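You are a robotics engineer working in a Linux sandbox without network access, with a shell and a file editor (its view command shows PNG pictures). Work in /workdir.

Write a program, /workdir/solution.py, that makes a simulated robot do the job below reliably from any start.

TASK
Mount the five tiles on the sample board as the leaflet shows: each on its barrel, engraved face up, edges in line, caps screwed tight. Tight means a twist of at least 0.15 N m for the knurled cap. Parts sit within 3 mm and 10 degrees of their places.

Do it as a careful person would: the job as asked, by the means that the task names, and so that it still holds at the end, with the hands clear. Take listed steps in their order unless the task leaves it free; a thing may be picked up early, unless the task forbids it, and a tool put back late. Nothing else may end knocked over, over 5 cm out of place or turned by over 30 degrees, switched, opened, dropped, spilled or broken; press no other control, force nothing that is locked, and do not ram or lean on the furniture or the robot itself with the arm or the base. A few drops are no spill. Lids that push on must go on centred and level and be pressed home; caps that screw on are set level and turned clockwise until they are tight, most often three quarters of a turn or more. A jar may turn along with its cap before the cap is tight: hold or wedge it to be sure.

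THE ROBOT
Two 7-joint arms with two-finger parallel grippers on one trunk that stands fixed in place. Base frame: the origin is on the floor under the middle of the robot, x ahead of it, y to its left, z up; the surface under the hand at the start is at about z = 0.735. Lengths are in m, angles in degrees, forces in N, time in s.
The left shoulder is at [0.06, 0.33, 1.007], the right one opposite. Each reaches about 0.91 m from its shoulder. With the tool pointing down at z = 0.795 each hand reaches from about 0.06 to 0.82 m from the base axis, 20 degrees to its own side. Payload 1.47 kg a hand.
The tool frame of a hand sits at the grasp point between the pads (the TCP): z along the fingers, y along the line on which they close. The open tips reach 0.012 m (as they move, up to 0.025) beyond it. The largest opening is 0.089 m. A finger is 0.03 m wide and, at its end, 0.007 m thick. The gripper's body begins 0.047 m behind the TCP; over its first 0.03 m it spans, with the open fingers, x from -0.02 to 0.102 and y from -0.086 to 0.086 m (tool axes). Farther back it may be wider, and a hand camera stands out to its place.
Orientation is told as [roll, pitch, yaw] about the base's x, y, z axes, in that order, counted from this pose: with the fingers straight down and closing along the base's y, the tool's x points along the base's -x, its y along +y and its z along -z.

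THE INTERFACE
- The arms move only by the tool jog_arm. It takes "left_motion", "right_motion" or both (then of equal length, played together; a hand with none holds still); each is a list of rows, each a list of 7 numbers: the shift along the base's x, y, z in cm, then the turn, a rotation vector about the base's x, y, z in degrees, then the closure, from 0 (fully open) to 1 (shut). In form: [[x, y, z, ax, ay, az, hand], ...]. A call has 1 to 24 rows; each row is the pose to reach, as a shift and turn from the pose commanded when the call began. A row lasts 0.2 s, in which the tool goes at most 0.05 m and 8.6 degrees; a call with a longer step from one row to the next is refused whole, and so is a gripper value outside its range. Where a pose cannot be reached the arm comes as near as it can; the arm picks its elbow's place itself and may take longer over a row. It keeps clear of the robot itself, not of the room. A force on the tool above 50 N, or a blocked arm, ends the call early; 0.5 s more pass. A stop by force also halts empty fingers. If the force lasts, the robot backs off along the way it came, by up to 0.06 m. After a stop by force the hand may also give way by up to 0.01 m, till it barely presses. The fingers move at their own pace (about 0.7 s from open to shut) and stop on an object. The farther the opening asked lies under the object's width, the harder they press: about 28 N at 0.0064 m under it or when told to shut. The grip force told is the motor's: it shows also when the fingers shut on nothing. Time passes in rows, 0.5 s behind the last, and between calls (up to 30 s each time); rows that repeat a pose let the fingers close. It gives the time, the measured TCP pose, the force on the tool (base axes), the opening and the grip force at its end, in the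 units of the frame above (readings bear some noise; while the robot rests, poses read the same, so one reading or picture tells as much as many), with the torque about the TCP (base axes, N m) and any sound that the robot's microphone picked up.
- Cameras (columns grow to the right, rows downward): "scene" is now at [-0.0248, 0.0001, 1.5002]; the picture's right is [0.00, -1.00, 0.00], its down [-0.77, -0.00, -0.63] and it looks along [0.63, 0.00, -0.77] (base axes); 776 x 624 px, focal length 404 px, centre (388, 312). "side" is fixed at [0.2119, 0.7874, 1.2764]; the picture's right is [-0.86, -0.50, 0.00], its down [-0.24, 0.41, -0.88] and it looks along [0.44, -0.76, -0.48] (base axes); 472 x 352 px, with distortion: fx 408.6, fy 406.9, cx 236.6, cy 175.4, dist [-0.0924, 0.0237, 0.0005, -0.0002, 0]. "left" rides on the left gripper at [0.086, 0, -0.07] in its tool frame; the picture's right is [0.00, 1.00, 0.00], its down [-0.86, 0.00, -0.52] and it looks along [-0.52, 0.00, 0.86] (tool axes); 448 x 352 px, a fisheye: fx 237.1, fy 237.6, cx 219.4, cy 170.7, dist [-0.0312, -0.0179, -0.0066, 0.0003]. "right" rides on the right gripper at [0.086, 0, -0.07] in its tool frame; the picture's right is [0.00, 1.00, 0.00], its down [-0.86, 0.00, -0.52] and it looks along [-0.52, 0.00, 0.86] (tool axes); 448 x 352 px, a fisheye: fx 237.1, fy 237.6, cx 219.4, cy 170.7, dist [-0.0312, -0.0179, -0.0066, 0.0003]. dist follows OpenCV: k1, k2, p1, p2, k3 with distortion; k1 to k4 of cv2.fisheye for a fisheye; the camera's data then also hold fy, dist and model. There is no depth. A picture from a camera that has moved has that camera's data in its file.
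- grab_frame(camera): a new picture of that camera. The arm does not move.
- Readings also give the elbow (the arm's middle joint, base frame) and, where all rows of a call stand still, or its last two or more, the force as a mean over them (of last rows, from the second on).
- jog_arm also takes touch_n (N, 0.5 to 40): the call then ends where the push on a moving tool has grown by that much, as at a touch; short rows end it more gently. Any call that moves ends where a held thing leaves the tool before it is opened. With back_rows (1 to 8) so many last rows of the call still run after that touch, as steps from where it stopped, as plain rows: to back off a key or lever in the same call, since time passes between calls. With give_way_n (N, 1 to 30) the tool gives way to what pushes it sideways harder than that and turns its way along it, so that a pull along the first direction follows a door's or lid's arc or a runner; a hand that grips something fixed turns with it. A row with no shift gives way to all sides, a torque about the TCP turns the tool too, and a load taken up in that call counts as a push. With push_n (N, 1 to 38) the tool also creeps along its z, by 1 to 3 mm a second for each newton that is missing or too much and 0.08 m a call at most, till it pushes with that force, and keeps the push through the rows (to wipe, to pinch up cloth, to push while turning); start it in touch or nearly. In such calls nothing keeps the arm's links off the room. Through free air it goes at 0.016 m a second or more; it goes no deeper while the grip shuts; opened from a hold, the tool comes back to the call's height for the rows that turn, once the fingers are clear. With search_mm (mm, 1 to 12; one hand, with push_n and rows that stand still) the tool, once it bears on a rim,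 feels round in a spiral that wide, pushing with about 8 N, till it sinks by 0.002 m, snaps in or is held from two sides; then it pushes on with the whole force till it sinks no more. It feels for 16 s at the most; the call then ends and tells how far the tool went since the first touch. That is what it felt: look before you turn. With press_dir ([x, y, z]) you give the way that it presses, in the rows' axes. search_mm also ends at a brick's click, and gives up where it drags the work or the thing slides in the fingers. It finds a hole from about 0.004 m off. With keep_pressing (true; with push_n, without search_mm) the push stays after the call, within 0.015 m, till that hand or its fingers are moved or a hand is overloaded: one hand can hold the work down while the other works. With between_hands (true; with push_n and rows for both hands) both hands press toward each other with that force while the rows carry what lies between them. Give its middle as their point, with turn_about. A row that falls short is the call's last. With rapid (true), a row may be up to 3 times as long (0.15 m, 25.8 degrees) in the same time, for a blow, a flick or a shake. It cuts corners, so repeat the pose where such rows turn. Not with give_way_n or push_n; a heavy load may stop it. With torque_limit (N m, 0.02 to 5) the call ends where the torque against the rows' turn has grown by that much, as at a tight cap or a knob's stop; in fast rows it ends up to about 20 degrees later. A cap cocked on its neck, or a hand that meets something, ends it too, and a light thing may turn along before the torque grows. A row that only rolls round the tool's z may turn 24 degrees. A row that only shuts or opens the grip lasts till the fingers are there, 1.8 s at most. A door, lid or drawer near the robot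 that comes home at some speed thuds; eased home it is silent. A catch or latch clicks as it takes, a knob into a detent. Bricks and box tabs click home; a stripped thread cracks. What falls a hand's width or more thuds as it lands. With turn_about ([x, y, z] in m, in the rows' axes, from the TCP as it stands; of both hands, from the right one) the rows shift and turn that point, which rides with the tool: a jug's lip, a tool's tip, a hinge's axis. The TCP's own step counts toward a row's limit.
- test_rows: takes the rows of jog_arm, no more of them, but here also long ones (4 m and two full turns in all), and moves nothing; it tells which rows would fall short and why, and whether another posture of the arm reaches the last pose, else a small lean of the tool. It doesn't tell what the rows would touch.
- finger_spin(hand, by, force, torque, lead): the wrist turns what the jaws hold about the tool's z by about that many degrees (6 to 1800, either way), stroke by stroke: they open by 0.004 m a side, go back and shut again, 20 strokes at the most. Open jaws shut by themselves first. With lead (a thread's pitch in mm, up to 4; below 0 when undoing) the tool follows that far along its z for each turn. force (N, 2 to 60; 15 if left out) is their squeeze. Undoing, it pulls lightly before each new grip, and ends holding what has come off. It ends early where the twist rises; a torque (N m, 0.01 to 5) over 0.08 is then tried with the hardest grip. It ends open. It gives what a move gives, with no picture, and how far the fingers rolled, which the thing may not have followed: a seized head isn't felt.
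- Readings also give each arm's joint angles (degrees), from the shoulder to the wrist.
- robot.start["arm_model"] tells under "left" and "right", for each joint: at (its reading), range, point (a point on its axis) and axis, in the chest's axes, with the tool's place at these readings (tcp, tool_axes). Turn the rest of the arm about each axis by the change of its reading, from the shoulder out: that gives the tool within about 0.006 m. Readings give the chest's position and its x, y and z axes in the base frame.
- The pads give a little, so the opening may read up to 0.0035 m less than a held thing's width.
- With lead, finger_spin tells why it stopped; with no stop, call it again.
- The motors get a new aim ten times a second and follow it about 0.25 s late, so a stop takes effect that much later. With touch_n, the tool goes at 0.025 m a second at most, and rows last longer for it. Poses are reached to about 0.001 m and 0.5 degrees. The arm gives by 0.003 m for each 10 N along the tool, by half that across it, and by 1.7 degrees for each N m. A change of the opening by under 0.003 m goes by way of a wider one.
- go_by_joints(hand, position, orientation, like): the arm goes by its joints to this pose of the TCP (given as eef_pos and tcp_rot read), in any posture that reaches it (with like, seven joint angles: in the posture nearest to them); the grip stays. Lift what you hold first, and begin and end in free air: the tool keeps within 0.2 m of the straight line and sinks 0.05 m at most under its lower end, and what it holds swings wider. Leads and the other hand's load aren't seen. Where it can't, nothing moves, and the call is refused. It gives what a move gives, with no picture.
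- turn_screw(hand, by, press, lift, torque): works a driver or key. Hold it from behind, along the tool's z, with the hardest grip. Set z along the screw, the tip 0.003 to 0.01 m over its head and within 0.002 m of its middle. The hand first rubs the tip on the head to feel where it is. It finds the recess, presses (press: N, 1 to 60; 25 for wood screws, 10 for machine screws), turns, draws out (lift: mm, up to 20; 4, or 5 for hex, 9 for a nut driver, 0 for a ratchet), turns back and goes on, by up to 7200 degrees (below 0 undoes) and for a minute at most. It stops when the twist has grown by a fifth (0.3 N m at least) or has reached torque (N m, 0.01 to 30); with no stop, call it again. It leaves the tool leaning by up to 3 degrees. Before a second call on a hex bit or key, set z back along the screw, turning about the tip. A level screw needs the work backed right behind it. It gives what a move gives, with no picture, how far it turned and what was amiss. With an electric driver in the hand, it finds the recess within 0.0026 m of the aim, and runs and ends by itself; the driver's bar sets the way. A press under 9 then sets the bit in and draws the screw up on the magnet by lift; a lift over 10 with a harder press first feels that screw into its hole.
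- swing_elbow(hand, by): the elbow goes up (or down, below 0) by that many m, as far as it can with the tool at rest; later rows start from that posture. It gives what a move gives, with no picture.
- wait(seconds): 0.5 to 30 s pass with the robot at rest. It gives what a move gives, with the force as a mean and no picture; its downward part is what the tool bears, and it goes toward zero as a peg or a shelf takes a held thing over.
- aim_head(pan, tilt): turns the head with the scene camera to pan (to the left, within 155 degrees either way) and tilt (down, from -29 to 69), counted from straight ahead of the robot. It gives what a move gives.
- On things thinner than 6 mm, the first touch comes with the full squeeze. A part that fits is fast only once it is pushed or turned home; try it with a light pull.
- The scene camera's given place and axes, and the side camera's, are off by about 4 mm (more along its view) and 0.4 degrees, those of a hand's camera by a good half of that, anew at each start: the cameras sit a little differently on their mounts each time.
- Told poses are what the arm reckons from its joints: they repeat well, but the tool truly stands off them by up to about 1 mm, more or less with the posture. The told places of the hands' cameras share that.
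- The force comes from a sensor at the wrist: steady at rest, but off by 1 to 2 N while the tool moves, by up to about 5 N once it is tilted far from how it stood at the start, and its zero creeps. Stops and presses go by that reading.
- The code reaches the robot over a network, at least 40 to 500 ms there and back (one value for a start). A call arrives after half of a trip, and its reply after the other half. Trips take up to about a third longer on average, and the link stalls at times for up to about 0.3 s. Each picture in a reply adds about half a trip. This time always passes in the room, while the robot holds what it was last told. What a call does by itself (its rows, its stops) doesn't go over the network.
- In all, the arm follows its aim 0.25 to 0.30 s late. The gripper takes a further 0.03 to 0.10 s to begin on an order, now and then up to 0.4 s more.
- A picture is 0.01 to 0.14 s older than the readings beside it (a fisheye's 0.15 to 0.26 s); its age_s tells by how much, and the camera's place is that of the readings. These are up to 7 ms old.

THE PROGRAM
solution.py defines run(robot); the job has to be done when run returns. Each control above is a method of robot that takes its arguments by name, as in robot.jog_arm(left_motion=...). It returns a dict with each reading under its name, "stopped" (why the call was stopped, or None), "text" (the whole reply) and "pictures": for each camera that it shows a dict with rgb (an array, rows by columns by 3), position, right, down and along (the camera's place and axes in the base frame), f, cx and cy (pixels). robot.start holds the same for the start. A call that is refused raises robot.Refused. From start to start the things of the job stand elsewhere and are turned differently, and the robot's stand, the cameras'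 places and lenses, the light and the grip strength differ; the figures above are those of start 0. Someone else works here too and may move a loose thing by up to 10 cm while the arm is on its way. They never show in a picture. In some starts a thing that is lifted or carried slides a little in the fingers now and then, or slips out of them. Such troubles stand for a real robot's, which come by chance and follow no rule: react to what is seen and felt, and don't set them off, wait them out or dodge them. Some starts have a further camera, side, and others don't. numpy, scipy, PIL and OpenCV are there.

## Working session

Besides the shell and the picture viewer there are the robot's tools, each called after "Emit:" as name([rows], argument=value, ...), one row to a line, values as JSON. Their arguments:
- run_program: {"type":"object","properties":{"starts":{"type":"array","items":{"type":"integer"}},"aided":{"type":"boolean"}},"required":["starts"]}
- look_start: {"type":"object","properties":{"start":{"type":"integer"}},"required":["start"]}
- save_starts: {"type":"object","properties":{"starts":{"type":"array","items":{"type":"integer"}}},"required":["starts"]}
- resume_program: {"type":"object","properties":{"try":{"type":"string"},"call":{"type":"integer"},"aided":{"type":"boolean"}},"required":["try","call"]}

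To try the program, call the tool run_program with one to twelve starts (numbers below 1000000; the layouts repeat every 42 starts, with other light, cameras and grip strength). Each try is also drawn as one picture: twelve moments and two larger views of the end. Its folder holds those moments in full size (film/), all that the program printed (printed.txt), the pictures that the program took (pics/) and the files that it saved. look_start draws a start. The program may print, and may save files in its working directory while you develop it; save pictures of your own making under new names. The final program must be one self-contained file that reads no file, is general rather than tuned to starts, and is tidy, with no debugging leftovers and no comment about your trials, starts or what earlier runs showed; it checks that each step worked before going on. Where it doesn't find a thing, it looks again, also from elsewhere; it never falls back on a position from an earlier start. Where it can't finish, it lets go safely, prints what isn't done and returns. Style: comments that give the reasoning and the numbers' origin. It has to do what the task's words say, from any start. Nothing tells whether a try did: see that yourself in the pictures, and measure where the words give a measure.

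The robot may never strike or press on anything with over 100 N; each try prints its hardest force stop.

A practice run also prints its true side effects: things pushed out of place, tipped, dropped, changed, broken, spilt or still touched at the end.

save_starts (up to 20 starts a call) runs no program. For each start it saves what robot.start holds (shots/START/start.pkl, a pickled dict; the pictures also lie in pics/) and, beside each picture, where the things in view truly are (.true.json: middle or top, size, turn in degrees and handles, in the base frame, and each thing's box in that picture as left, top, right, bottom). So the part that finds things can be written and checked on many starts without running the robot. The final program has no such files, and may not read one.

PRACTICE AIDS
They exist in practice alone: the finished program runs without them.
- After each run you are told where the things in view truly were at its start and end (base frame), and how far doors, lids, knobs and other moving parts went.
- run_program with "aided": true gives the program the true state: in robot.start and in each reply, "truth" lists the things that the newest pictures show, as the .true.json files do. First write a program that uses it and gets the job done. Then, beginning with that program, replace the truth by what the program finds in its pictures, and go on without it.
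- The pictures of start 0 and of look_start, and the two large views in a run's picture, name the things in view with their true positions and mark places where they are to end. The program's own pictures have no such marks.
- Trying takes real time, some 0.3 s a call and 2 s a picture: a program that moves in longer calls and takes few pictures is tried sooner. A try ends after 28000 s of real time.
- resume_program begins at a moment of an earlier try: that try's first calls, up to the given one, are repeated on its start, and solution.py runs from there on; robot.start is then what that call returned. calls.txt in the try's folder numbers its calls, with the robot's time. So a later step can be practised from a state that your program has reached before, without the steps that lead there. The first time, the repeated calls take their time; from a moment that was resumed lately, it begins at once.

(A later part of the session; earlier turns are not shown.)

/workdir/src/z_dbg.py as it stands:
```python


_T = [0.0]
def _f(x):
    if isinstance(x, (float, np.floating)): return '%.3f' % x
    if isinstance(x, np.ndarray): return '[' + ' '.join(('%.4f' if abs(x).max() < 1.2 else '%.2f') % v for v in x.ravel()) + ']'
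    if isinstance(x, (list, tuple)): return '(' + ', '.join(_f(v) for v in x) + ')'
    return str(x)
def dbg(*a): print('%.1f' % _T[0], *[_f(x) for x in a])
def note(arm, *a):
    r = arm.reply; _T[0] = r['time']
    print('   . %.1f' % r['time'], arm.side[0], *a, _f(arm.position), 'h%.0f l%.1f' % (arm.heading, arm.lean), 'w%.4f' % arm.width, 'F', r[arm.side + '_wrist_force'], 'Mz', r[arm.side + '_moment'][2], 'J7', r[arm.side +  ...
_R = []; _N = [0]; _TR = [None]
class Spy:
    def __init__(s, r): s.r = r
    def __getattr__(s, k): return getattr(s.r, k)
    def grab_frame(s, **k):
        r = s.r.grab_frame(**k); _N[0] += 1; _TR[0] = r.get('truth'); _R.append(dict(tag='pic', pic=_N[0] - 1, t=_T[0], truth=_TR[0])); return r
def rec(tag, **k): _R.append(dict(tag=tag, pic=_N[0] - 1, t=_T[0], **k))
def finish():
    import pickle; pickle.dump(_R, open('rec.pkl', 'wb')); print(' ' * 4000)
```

```bash
cd /workdir; ls; wc -l src/*; cat build.sh; cat src/a_base.py src/b_fit.py
```

```text
__pycache__
build.sh
dev
leaf.py
mont.py
pics
runs
shots
solution.py
src
start0
summ.py
v
  144 src/a_base.py
   69 src/b_fit.py
  166 src/c_see.py
  157 src/d_arm.py
  437 src/e_job.py
   21 src/z_dbg.py
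  994 total
cd /workdir; cat src/[a-e]_*.py src/z_dbg.py > solution.py; python3 -m py_compile solution.py
import cv2
import numpy as np
from scipy import ndimage as ndi
from scipy.optimize import least_squares
from scipy.spatial.transform import Rotation

TABLE = 0.735
BOARD_TOP = TABLE + 0.014
BOARD_HALF = np.array([0.170, 0.068])
STUDS = {"white": (-0.1247, -0.009), "beige": (0.0, -0.009), "black": (0.1247, -0.009),
         "red": (-0.06235, 0.027), "teal": (0.06235, 0.027)}
TILES = tuple(STUDS)


def wrap(angle, period=360.0):
    return (angle + period / 2) % period - period / 2


def direction(angle):
    a = np.radians(angle)
    return np.stack([np.cos(a), np.sin(a)], -1)


def turned(points, angle):
    c, s = direction(angle)
    return np.asarray(points, float) @ np.array([[c, s], [-s, c]])


def placed(points, pose):
    """Points of a thing's own frame in the base frame; pose is x, y, yaw."""
    return turned(points, pose[2]) + np.asarray(pose[:2])


def at_height(xy, z):
    xy = np.asarray(xy, float)
    return np.concatenate([xy, np.broadcast_to(z, xy.shape[:-1])[..., None]], -1)


def norm(v):
    return np.linalg.norm(v, axis=-1)


def polygon_outline(sides, step):
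    """Points and outward normals along sides given as (normal angle, distance, half length)."""
    points, normals = [], []
    for angle, distance, half in sides:
        for t in np.linspace(-half, half, int(2 * half / step) + 1):
            points.append(turned([distance, t], angle))
            normals.append(direction(angle))
    return np.array(points), np.array(normals)


def circle_outline(radius):
    normals = direction(np.arange(0, 360, 7.5))
    return radius * normals, normals


BOARD_OUTLINE = polygon_outline([(0, 0.170, 0.054), (180, 0.170, 0.054),
                                 (90, 0.068, 0.156), (270, 0.068, 0.156)], 0.004)
TILE_OUTLINE = polygon_outline([(a, 0.027, 0.013) for a in range(30, 360, 60)], 0.002)


class View:
    def __init__(self, picture, fix=np.zeros(6)):
        self.rgb = np.asarray(picture["rgb"], np.float32)
        u, _, vt = np.linalg.svd(np.column_stack([picture[k] for k in ("right", "down", "along")]))
        self.told_axes, self.told_place = u @ vt, np.array(picture["position"], float)
        self.focal = np.array([picture["f"], picture.get("fy", picture["f"])])
        self.centre = np.array([picture["cx"], picture["cy"]])
        self.fisheye = picture["dist"] if picture.get("model") == "fisheye" else None
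        self.usable = np.zeros(self.rgb.shape[:2], np.float32)
        self.usable[3:-3, 3:-3] = 1
        if self.fisheye is not None:
            rows, columns = np.indices(self.usable.shape)
            self.usable[(rows > 295) | (np.hypot(columns - self.centre[0], rows - self.centre[1]) > 220)] = 0
        self.correct(fix)

    def correct(self, fix):
        self.place = self.told_place + self.told_axes @ fix[:3]
        self.axes = self.told_axes @ Rotation.from_rotvec(fix[3:]).as_matrix()

    def project(self, points):
        q = (np.asarray(points) - self.place) @ self.axes
        if self.fisheye is None:
            return q[..., :2] / np.maximum(q[..., 2:], 1e-3) * self.focal + self.centre
        r = norm(q[..., :2]) + 1e-12
        t = np.minimum(np.arctan2(r, q[..., 2]), 1.4)
        bent = t * np.polyval([*self.fisheye[::-1], 1], t * t)
        return q[..., :2] * (bent / r)[..., None] * self.focal + self.centre

    def sample(self, points):
        return self.pixels(self.project(points))

    def pixels(self, uv):
        flat = uv.astype(np.float32).reshape(-1, uv.shape[-2], 2)
        rgb, usable = (cv2.remap(image, flat[..., 0], flat[..., 1], cv2.INTER_LINEAR)
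                       for image in (self.rgb, self.usable))
        return rgb.reshape(*uv.shape[:-1], 3), usable.reshape(uv.shape[:-1]) > 0.99

    def hide(self, points):
        hull = cv2.convexHull(np.round(self.project(points)).astype(np.int32))
        cv2.fillConvexPoly(self.usable, hull, 0)


def shades(rgb):
    """Brightness, warmth (red over blue) and greenness, as logarithms."""
    r, g, b = np.moveaxis(np.log(rgb + 8), -1, 0)
    return np.stack([(r + g + b) / 3, r - b, g - (r + b) / 2], -1)


class Plan:
    def __init__(self, view, centre, half, step, z, blur=1.0):
        self.step = step
        n = np.round(np.broadcast_to(half, 2) / step).astype(int)
        self.xy = np.stack(np.meshgrid(*[centre[i] + step * np.arange(-n[i], n[i] + 1) for i in (0, 1)]), -1)
        self.rgb, self.usable = view.sample(at_height(self.xy, z))
        self.shades = shades(self.rgb)
        smooth = cv2.GaussianBlur(self.shades * np.float32([0.7, 1, 1]), (0, 0), blur)
        gy, gx = np.gradient(smooth, axis=(0, 1))
        power = (gx * gx + gy * gy).sum(-1)
        inner = ndi.binary_erosion(self.usable, iterations=3)
        floor = 8 * np.median(power[inner]) + 1e-4 if inner.any() else 1
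        self.edges = [(e.sum(-1) * inner / (power + floor)).astype(np.float32)
                      for e in (gx * gx - gy * gy, 2 * gx * gy)]

    def match(self, outline, yaws=(0,)):
        best = np.full(self.usable.shape, -1, np.float32)
        best_yaw = np.zeros(self.usable.shape)
        n = int(norm(outline[0]).max() / self.step) + 2
        for yaw in yaws:
            points, normals = turned(outline[0], yaw), turned(outline[1], yaw)
            column, row = (np.round(points / self.step).astype(int) + n).T
            score = 0
            for edges, weight in zip(self.edges, (normals[:, 0] ** 2 - normals[:, 1] ** 2, 2 * normals.prod(1))):
                kernel = np.zeros((2 * n + 1, 2 * n + 1), np.float32)
                np.add.at(kernel, (row, column), weight / len(points))
                score = score + cv2.filter2D(edges, -1, kernel, borderType=cv2.BORDER_CONSTANT)
            best_yaw[score > best] = yaw
            best = np.maximum(best, score)
        return best, best_yaw

    def peaks(self, score, least, apart):
        top = (score >= least) & (score == ndi.maximum_filter(score, 2 * int(apart / self.step) + 1))
        return sorted(zip(*np.nonzero(top)), key=lambda i: -score[i])


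def find_edges(view, points, normals, reach, to_table):
    """The strongest colour step within `reach` of each outline point, across the outline."""
    pixels = view.project(points)
    along = view.project(points + at_height(turned(normals, 90) * 1e-3, 0)) - pixels
    along /= norm(along)[:, None] + 1e-9
    across = turned(along, 90)
    per_mm = np.sum((view.project(points + at_height(normals * 1e-3, 0)) - pixels) * across, 1)
    across *= np.sign(per_mm)[:, None]
    width = np.clip(abs(per_mm) * reach * 1e3, 1.5, 14)
    s = np.arange(-width.max() - 3, width.max() + 3, 0.25)
    lines = pixels[:, None] + s[:, None] * across[:, None]
    samples = [view.pixels(lines + k * along[:, None]) for k in (-1, 0, 1)]
    profile, usable = sum(rgb for rgb, _ in samples) / 3, samples[1][1]
    slope = ndi.gaussian_filter1d(profile, 2.5, axis=1, order=1)
    if to_table and usable[:, 0].any():
        inside = profile[usable[:, 0], 0] + 1
        slope = 3 * (slope[..., 2] - np.median(inside[:, 2] / inside[:, 0]) * slope[..., 0])
    else:
        slope = norm(slope)
    top = (slope == ndi.maximum_filter1d(slope, 3, axis=1)) & (abs(s) <= width[:, None])
    best = np.argmax(slope * top * (1 - 0.5 * (s / width[:, None]) ** 2), 1).clip(8, len(s) - 9)
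    each = np.arange(len(points))
    before, peak, after = (slope[each, best + k] for k in (-1, 0, 1))
    offset = s[best] + 0.125 * (before - after) / np.minimum(before - 2 * peak + after, -1e-6)
    seen = usable[each, np.argmin(abs(s))] & usable[each, best - 8] & usable[each, best + 8]
    return pixels + offset[:, None] * across, across, seen, seen & top[each, best] & (peak > 0.5)


class Fit:
    """An outline laid onto the edges in one or more views."""

    def __init__(self, views, outline, pose, z, reaches, spread, board=False):
        self.outline, self.z = outline, z
        spread = np.r_[spread, np.zeros(11 - len(spread))]
        free = spread > 0
        first = np.r_[pose, np.zeros(8)]
        state = first.copy()
        step = np.zeros(free.sum())

        def misfits(step):
            state[free] = first[free] + step * spread[free]
            found = []
            for view, (pixels, across, _, good) in zip(views, edges):
                if free[5]:
                    view.correct(state[5:])
                found.append(np.sum((view.project(self.points(state)[good]) - pixels[good]) * across[good], 1))
            return np.concatenate(found)

        for reach in reaches:
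            points, normals = self.points(state), turned(outline[1], state[2])
            edges = [find_edges(view, points, normals, reach, board) for view in views]
            if board:
                for view, (_, _, seen, good) in zip(views, edges):
                    away = np.sum((points - view.place)[:, :2] * normals, 1) > 0
                    seen &= away
                    good &= away
            soft = 400 * reach
            result = least_squares(lambda step: np.r_[soft * np.arctan(misfits(step) / soft), step], step)
            step = result.x
            off = misfits(step)
        self.pose, self.grown, self.raised, self.fix = state[:3], state[3], state[4], state[5:]
        self.seen = sum(e[2].sum() for e in edges)
        self.agree = np.sum(abs(off) < 0.8) / max(self.seen, 1)
        self.doubt = np.sqrt(np.diag(np.linalg.inv(result.jac.T @ result.jac))[:2]) * spread[:2]

    def points(self, state):
        return at_height(placed(self.outline[0] + state[3] * self.outline[1], state), self.z + state[4])
```

```bash
cd /workdir; cat src/c_see.py src/d_arm.py
```

```text
TILE_SHADES = {"white": (0.35, 0.38, -0.01), "beige": (0.10, 0.85, 0.07), "black": (-0.92, 0.38, -0.03),
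               "red": (-0.63, 1.30, -0.52), "teal": (-0.50, -0.42, 0.33), None: (0, 0, 0)}
HEIGHT = {"short barrel": 0.014, "tall barrel": 0.028, "cap": 0.014, None: 0.028, **dict.fromkeys(TILES, 0.008)}
WIDTH = {"short barrel": 0.024, "tall barrel": 0.024, "cap": 0.022, None: 0.024, **dict.fromkeys(TILES, 0.054)}
RIM = {"short barrel": 0.0119, "tall barrel": 0.0119, "cap": 0.0105}


class Part:
    def __init__(self, kind, xy, yaw=0.0):
        self.kind, self.xy, self.yaw = kind, np.array(xy, float), yaw
        self.sure = False

    @property
    def radius(self):
        return 0.031 if self.kind in TILES else 0.012


def outline_of(kind):
    return TILE_OUTLINE if kind in TILES else circle_outline(RIM[kind])


def ring(view, xy, radii, z):
    """Shades in 36 directions round a point, each the median over the radii."""
    rgb, usable = view.sample(at_height(xy + np.array(radii)[:, None, None] * direction(np.arange(0, 360, 10)), z))
    return shades(np.median(rgb, 0)), usable.all(0)


def contrast(view, xy, inner, outer, z):
    (inside, a), (outside, b) = ring(view, xy, inner, z), ring(view, xy, outer, z)
    return np.median((inside - outside)[a & b], 0) if np.sum(a & b) >= 12 else np.zeros(3)


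def tile_colour(view, xy, z):
    seen = contrast(view, xy, np.arange(0.008, 0.025, 0.002), (0.039, 0.041, 0.043), z)
    return min(TILE_SHADES, key=lambda name: norm((seen - TILE_SHADES[name]) * (0.5, 1, 2)))


def board_distance(xy, board):
    return np.max(abs(turned(xy - board[:2], -board[2])) - BOARD_HALF, -1)


def lettering_in_front(view, board):
    """How much brighter the front margin is than the back one, where the lettering would be."""
    x, y = np.meshgrid(np.linspace(-0.08, 0.08, 80), np.linspace(0.048, 0.060, 7))
    bright = []
    for side in (-1, 1):
        rgb, usable = view.sample(at_height(placed(np.stack([x, side * y], -1), board), BOARD_TOP))
        strip = np.where(usable, shades(rgb)[..., 0], np.nan)[:, usable.all(0)]
        bright.append(np.median(np.ptp(strip, axis=0)) if strip.size else 0)
    return bright[0] - bright[1]


class Survey:
    """The table as the head camera shows it."""

    def __init__(self, view):
        self.view = view
        self.plan = plan = Plan(view, (0.70, 0.1), (0.46, 0.85), 0.002, TABLE + 0.006)
        tint = cv2.GaussianBlur(plan.shades[..., 1:], (0, 0), 1.5)
        middle = plan.usable & (abs(plan.xy - (0.6, 0.1)) < (0.2, 0.45)).all(-1)
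        usual = np.median(tint[middle], 0)
        for _ in range(2):
            alike = plan.usable & (norm(tint - usual) < 0.13) & (plan.rgb.min(-1) < 235)
            self.bare = self.largest(ndi.binary_opening(alike, iterations=2))
            weight = self.bare.astype(np.float32)[..., None]
            usual = cv2.blur(tint * weight, (61, 61)) / (cv2.blur(weight, (61, 61))[..., None] + 1e-6)
        self.warmer, self.greener = np.moveaxis(tint - np.where(usual == 0, np.median(tint[middle], 0), usual), -1, 0)
        table = np.zeros(self.bare.shape, np.uint8)
        cv2.fillConvexPoly(table, cv2.convexHull(cv2.findNonZero(self.bare.astype(np.uint8))), 1)
        self.table = table > 0

    @staticmethod
    def largest(mask):
        labels, count = ndi.label(mask)
        return labels == 1 + np.argmax(np.bincount(labels.ravel(), minlength=2)[1:])

    def at(self, image, xy):
        column, row = np.moveaxis((np.asarray(xy) - self.plan.xy[0, 0]) / self.plan.step, -1, 0)
        return ndi.map_coordinates(image, [np.atleast_1d(row), np.atleast_1d(column)], order=0,
                                   mode="nearest").reshape(np.shape(row))

    def find_board(self):
        plan = Plan(self.view, (0.62, 0.1), (0.42, 0.6), 0.003, BOARD_TOP, blur=1.3)
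        score, yaw = plan.match(BOARD_OUTLINE, range(0, 180, 3))
        points, normals = BOARD_OUTLINE
        for i in plan.peaks(score, 0.45, 0.03):
            pose = np.r_[plan.xy[i], yaw[i]]
            inside, outside = (self.at(self.bare, placed(points + d * normals, pose)).mean() for d in (-0.02, 0.025))
            if inside < 0.1 and outside > 0.6:
                pose = Fit([self.view], BOARD_OUTLINE, pose, BOARD_TOP, (0.008, 0.004), (0.01, 0.01, 3), True).pose
                return pose + (0, 0, 180 * (lettering_in_front(self.view, pose) < 0))
        return None

    def map_room(self, board):
        """Finds the leaflet's foot and the distance of every spot to the big things and the table's edge."""
        off_board = board_distance(self.plan.xy, board) > 0.03
        covered = ndi.binary_fill_holes(self.table & ~self.bare & off_board).astype(np.uint8)
        big = cv2.morphologyEx(covered, cv2.MORPH_OPEN, cv2.getStructuringElement(cv2.MORPH_ELLIPSE, (45, 45)))
        big = cv2.dilate(big, np.ones((15, 15), np.uint8)) & covered
        self.to_clutter = cv2.distanceTransform(1 - big, cv2.DIST_L2, 5) * self.plan.step
        self.to_edge = cv2.distanceTransform(self.table.astype(np.uint8), cv2.DIST_L2, 5) * self.plan.step
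        paper = ndi.binary_opening((big > 0) & (self.greener < 0.08), iterations=5)
        hull = cv2.convexHull(cv2.findNonZero(self.largest(paper).astype(np.uint8)))
        corners = cv2.approxPolyDP(hull, 6, True)[:, 0] * self.plan.step + self.plan.xy[0, 0]
        sides = zip(corners, np.roll(corners, 1, 0))
        a, b = max(sides, key=lambda s: abs(s[1][1] - s[0][1]) * ((s[0][0] + s[1][0]) / 2 < corners[:, 0].mean()))
        self.leaflet = np.r_[(a + b) / 2, wrap(np.degrees(np.arctan2(*(b - a)[::-1])) - 90, 180)]
        self.leaflet_half = max(norm(b - a) / 2, 0.21)

    def open_table(self, xy, board, margin):
        return ((self.at(self.to_clutter, xy) > margin) & (self.at(self.to_edge, xy) > 0)
                & (board_distance(xy, board) > margin))

    def find_parts(self, board):
        plan, parts = self.plan, []
        score, yaw = plan.match(TILE_OUTLINE, range(0, 60, 10))
        for i in plan.peaks(score, 0.5, 0.02):
            colour = self.open_table(plan.xy[i], board, 0.015) and tile_colour(self.view, plan.xy[i], TABLE + 0.008)
            if colour and all(p.kind != colour and norm(p.xy - plan.xy[i]) > 0.045 for p in parts):
                parts.append(Part(colour, plan.xy[i], yaw[i]))
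        spots = self.warmer - ndi.grey_opening(self.warmer, size=21)
        for i in plan.peaks(cv2.GaussianBlur(spots, (0, 0), 2), 0.08, 0.012):
            xy = plan.xy[i] + (self.view.place[:2] - plan.xy[i]) * 0.012 / (self.view.place[2] - TABLE)
            alone = max(self.at(self.bare, plan.xy[i] + circle_outline(r)[0]).mean() for r in (0.02, 0.026)) > 0.5
            if alone and self.to_edge[i] > 0.015 and self.open_table(plan.xy[i], board, 0.006) and all(
                    norm(p.xy - plan.xy[i]) > p.radius + 0.004 and norm(p.xy - xy) > 0.02 for p in parts):
                parts.append(Part(None, xy))
        return parts


def parts_in_view(view, centre, half, floor=TABLE):
    """Upright parts round a point, as a hand camera shows them, the surest first."""
    parts = []
    z = floor + 0.008
    plan = Plan(view, centre, half + 0.035, 0.001, z)
    score, yaw = plan.match(TILE_OUTLINE, range(0, 60, 5))
    for i in plan.peaks(score, 0.55, 0.03):
        colour = tile_colour(view, plan.xy[i], z)
        if colour:
            fit = Fit([view], TILE_OUTLINE, [*plan.xy[i], yaw[i]], z, (0.002, 0.0012), (0.005, 0.005, 5, 0.0003))
            parts.append(Part(colour, fit.pose[:2], fit.pose[2]))

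    z = floor + 0.014
    plan = Plan(view, centre, half + 0.035, 0.001, z)
    nearer = (view.place[2] - z) / (view.place[2] - z - 0.014)
    radii = {"cap": RIM["cap"], "short barrel": RIM["short barrel"], "tall barrel": RIM["tall barrel"] * nearer}
    scores = np.array([plan.match(circle_outline(r))[0] for r in radii.values()])
    for i in plan.peaks(scores.max(0), 0.55, 0.006):
        if any(norm(p.xy - plan.xy[i]) < p.radius + 0.008 for p in parts):
            continue
        if contrast(view, plan.xy[i], (0.006, 0.007, 0.008, 0.009), (0.016, 0.018, 0.020), z)[1] < 0.1:
            continue
        radius = list(radii.values())[np.argmax(scores[:, i[0], i[1]])]
        fit = Fit([view], circle_outline(radius), [*plan.xy[i], 0], z, (0.002, 0.0012), (0.005, 0.005, 0, 0.002))
        xy = fit.pose[:2]
        bore = np.median(ring(view, xy, (0.0005, 0.001, 0.0015), z)[0][:, 0])
        face = np.percentile(ring(view, xy, (0.006, 0.007, 0.008), z)[0][:, 0], 25)
        if bore > face - 0.5:
            parts.append(Part("cap", xy))
        elif radius + fit.grown < (radii["short barrel"] + radii["tall barrel"]) / 2:
            parts.append(Part("short barrel", xy))
        else:
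            parts.append(Part("tall barrel", view.place[:2] + (xy - view.place[:2]) / nearer))
    return [p for p in parts if abs(p.xy - centre).max() <= half]


SHOULDER = {"left": np.array([0.06, 0.33, 1.007]), "right": np.array([0.06, -0.33, 1.007])}
WIDEST = 0.0887
UP = np.array([0.0, 0.0, 1.0])
TRAVEL = 0.836
AIM = 0.865


class Setback(Exception):
    """A step went wrong in a way that calls for looking again and another attempt."""


def tool_axes(heading, lean):
    """Heading is the way the camera side points; a lean lifts that side and points the fingers outward."""
    return Rotation.from_euler("yz", [-lean, heading], degrees=True).as_matrix() @ np.diag([1.0, -1.0, -1.0])


def tip_length(width):
    """How far the fingertips reach beyond the TCP: the fingers swing on 55 mm links."""
    return np.sqrt(0.055 ** 2 - (width / 2 - 0.0089) ** 2) - 0.030


def grip_offset(kind, heading, lean):
    """From the middle of a part's underside to the TCP that holds it."""
    back = 0.008 * min(lean / 15, 1)
    height = 0.002 + (0.015 - back) * np.sin(np.radians(lean))
    return height * UP - tool_axes(heading, lean) @ (-back, 0, tip_length(WIDTH[kind]))


def hand_points(width):
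    """Corners of the fingers, the gripper's body and the camera, in the tool frame."""
    tip, half = tip_length(width), width / 2
    rows = [(x, half + out, tip - up) for x in (-0.015, 0, 0.015)
            for out, up in ((0, 0), (0.007, 0), (0.012, 0.015), (0.022, 0.04))]
    rows += [(x, half + 0.042, -0.047) for x in (-0.02, 0.02)]
    rows += [(0.105, 0.025, -0.047), (0.115, 0.025, -0.09), (-0.05, 0.05, -0.11), (0.05, 0.06, -0.11)]
    return np.array([(x, side * y, z) for x, y, z in rows for side in (-1, 1)])


class Arm:
    def __init__(self, robot, side):
        self.robot, self.side, self.shoulder = robot, side, SHOULDER[side]
        self.reply = robot.start
        self.closure = 0.0
        self.camera_fix = np.zeros(6)
        self.parked = False
        self.held = None
        self.aim = self.position

    def read(self, name):
        return np.array(self.reply[f"{self.side}_{name}"], float)

    @property
    def position(self):
        return self.read("eef_pos")

    @property
    def axes(self):
        return Rotation.from_euler("xyz", self.read("tcp_rot"), degrees=True).as_matrix() @ tool_axes(180, 0)

    @property
    def heading(self):
        return np.degrees(np.arctan2(self.axes[0, 1], -self.axes[1, 1]))

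    @property
    def lean(self):
        return np.degrees(np.arcsin(self.axes[2, 0]))

    @property
    def width(self):
        return float(self.read("gripper_width"))

    def bearing(self, point):
        return np.degrees(np.arctan2(point[1] - self.shoulder[1], point[0] - self.shoulder[0]))

    def reaches(self, position, heading, lean):
        z = tool_axes(heading, lean)[:, 2]
        wrist = position - 0.247 * z - self.shoulder
        along = wrist @ z
        return np.hypot(norm(wrist - along * z) - 0.076, along) <= 0.640

    def jog(self, rows, **options):
        """Rows of a shift in m and a turn in degrees; returns why the call was stopped, if it was."""
        self.aim = self.aim + rows[-1][:3]
        rows = [[*(100 * np.array(row[:3], float)).tolist(), *map(float, row[3:]), self.closure] for row in rows]
        self.reply = self.robot.jog_arm(**{f"{self.side}_motion": rows}, **options)
        self.parked = False
        lag = self.position - self.aim
        if self.reply["stopped"] or norm(lag) > 0.003 or "push_n" in options or "turn_about" in options:
            self.aim = self.position
        elif norm(self.read("wrist_force")) < 2:
            self.aim = self.aim + 0.2 * lag
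        note(self, 'jog', len(rows), options)  #DBG
        return self.reply["stopped"]

    def glide(self, position, heading=None, lean=None, step=0.045, rest=0, **options):
        start, heading0, lean0 = self.aim, self.heading, self.lean
        heading, lean = heading0 if heading is None else heading, lean0 if lean is None else lean
        bearing0, bearing = self.bearing(start), self.bearing(position)
        turn = wrap(heading - bearing) - wrap(heading0 - bearing0) + bearing - bearing0
        count = int(max(norm(position - start) / step, np.hypot(turn, lean - lean0) / 7.8)) + 1
        shares = np.r_[np.arange(1, count + 1) / count, np.ones(rest)]
        for first in range(0, len(shares), 22):
            here, axes = self.aim, self.axes
            rows = [[*(start + t * (position - start) - here), *Rotation.from_matrix(
                tool_axes(heading0 + t * turn, lean0 + t * (lean - lean0)) @ axes.T).as_rotvec(degrees=True)]
                for t in shares[first:first + 22]]
            if self.jog(rows, **options):
                break
        return self.reply["stopped"]

    def go(self, position, heading=None, lean=None, rest=0):
        """A move through free air, which has to arrive."""
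        for _ in range(2):
            if self.glide(position, heading, lean, rest=rest):
                raise Setback(f"the {self.side} arm was stopped: {self.reply['stopped']}")
            if norm(self.position - position) < 0.003:
                return
        raise Setback(f"the {self.side} arm fell short")

    def rise(self, z=TRAVEL):
        if self.position[2] < z - 0.003:
            self.go(np.r_[self.aim[:2], z])

    def touch_down(self, position, force, step=0.005):
        """A slow move that ends at a touch; returns whether there was one."""
        return bool(self.glide(position, step=step, touch_n=force))

    def set_opening(self, width):
        self.closure = float(np.clip(1 - width / WIDEST, 0, 1))

    def grip(self, width):
        self.set_opening(width)
        self.jog([np.zeros(6)])

    def park(self):
        if self.parked:
            return
        sign = np.sign(self.shoulder[1])
        self.rise()
        self.go(np.r_[self.position[:2] - 0.08 * direction(self.bearing(self.position)), max(self.position[2], 0.93)])
        self.reply = self.robot.go_by_joints(hand=self.side, position=[0.25, 0.52 * sign, 1.0],
                                             orientation=[0, 0, -90 * sign], like=[-45, -35, 0, 140, 0, 75, 45])
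        note(self, 'park')  #DBG
        self.aim, self.parked = self.position, True

    def view(self):
        return View(self.robot.grab_frame(camera=self.side)["pictures"][self.side], self.camera_fix)

    def hide_fingers(self, view):
        half, tip = self.width / 2, tip_length(self.width)
        for side in (-1, 1):
            corners = [(x, side * (half + out), z) for x in (-0.017, 0.017)
                       for out, z in ((0, tip + 0.002), (0.013, tip + 0.002), (0, -0.05), (0.04, -0.05))]
            view.hide(self.position + np.array(corners) @ self.axes.T)
        return view
```

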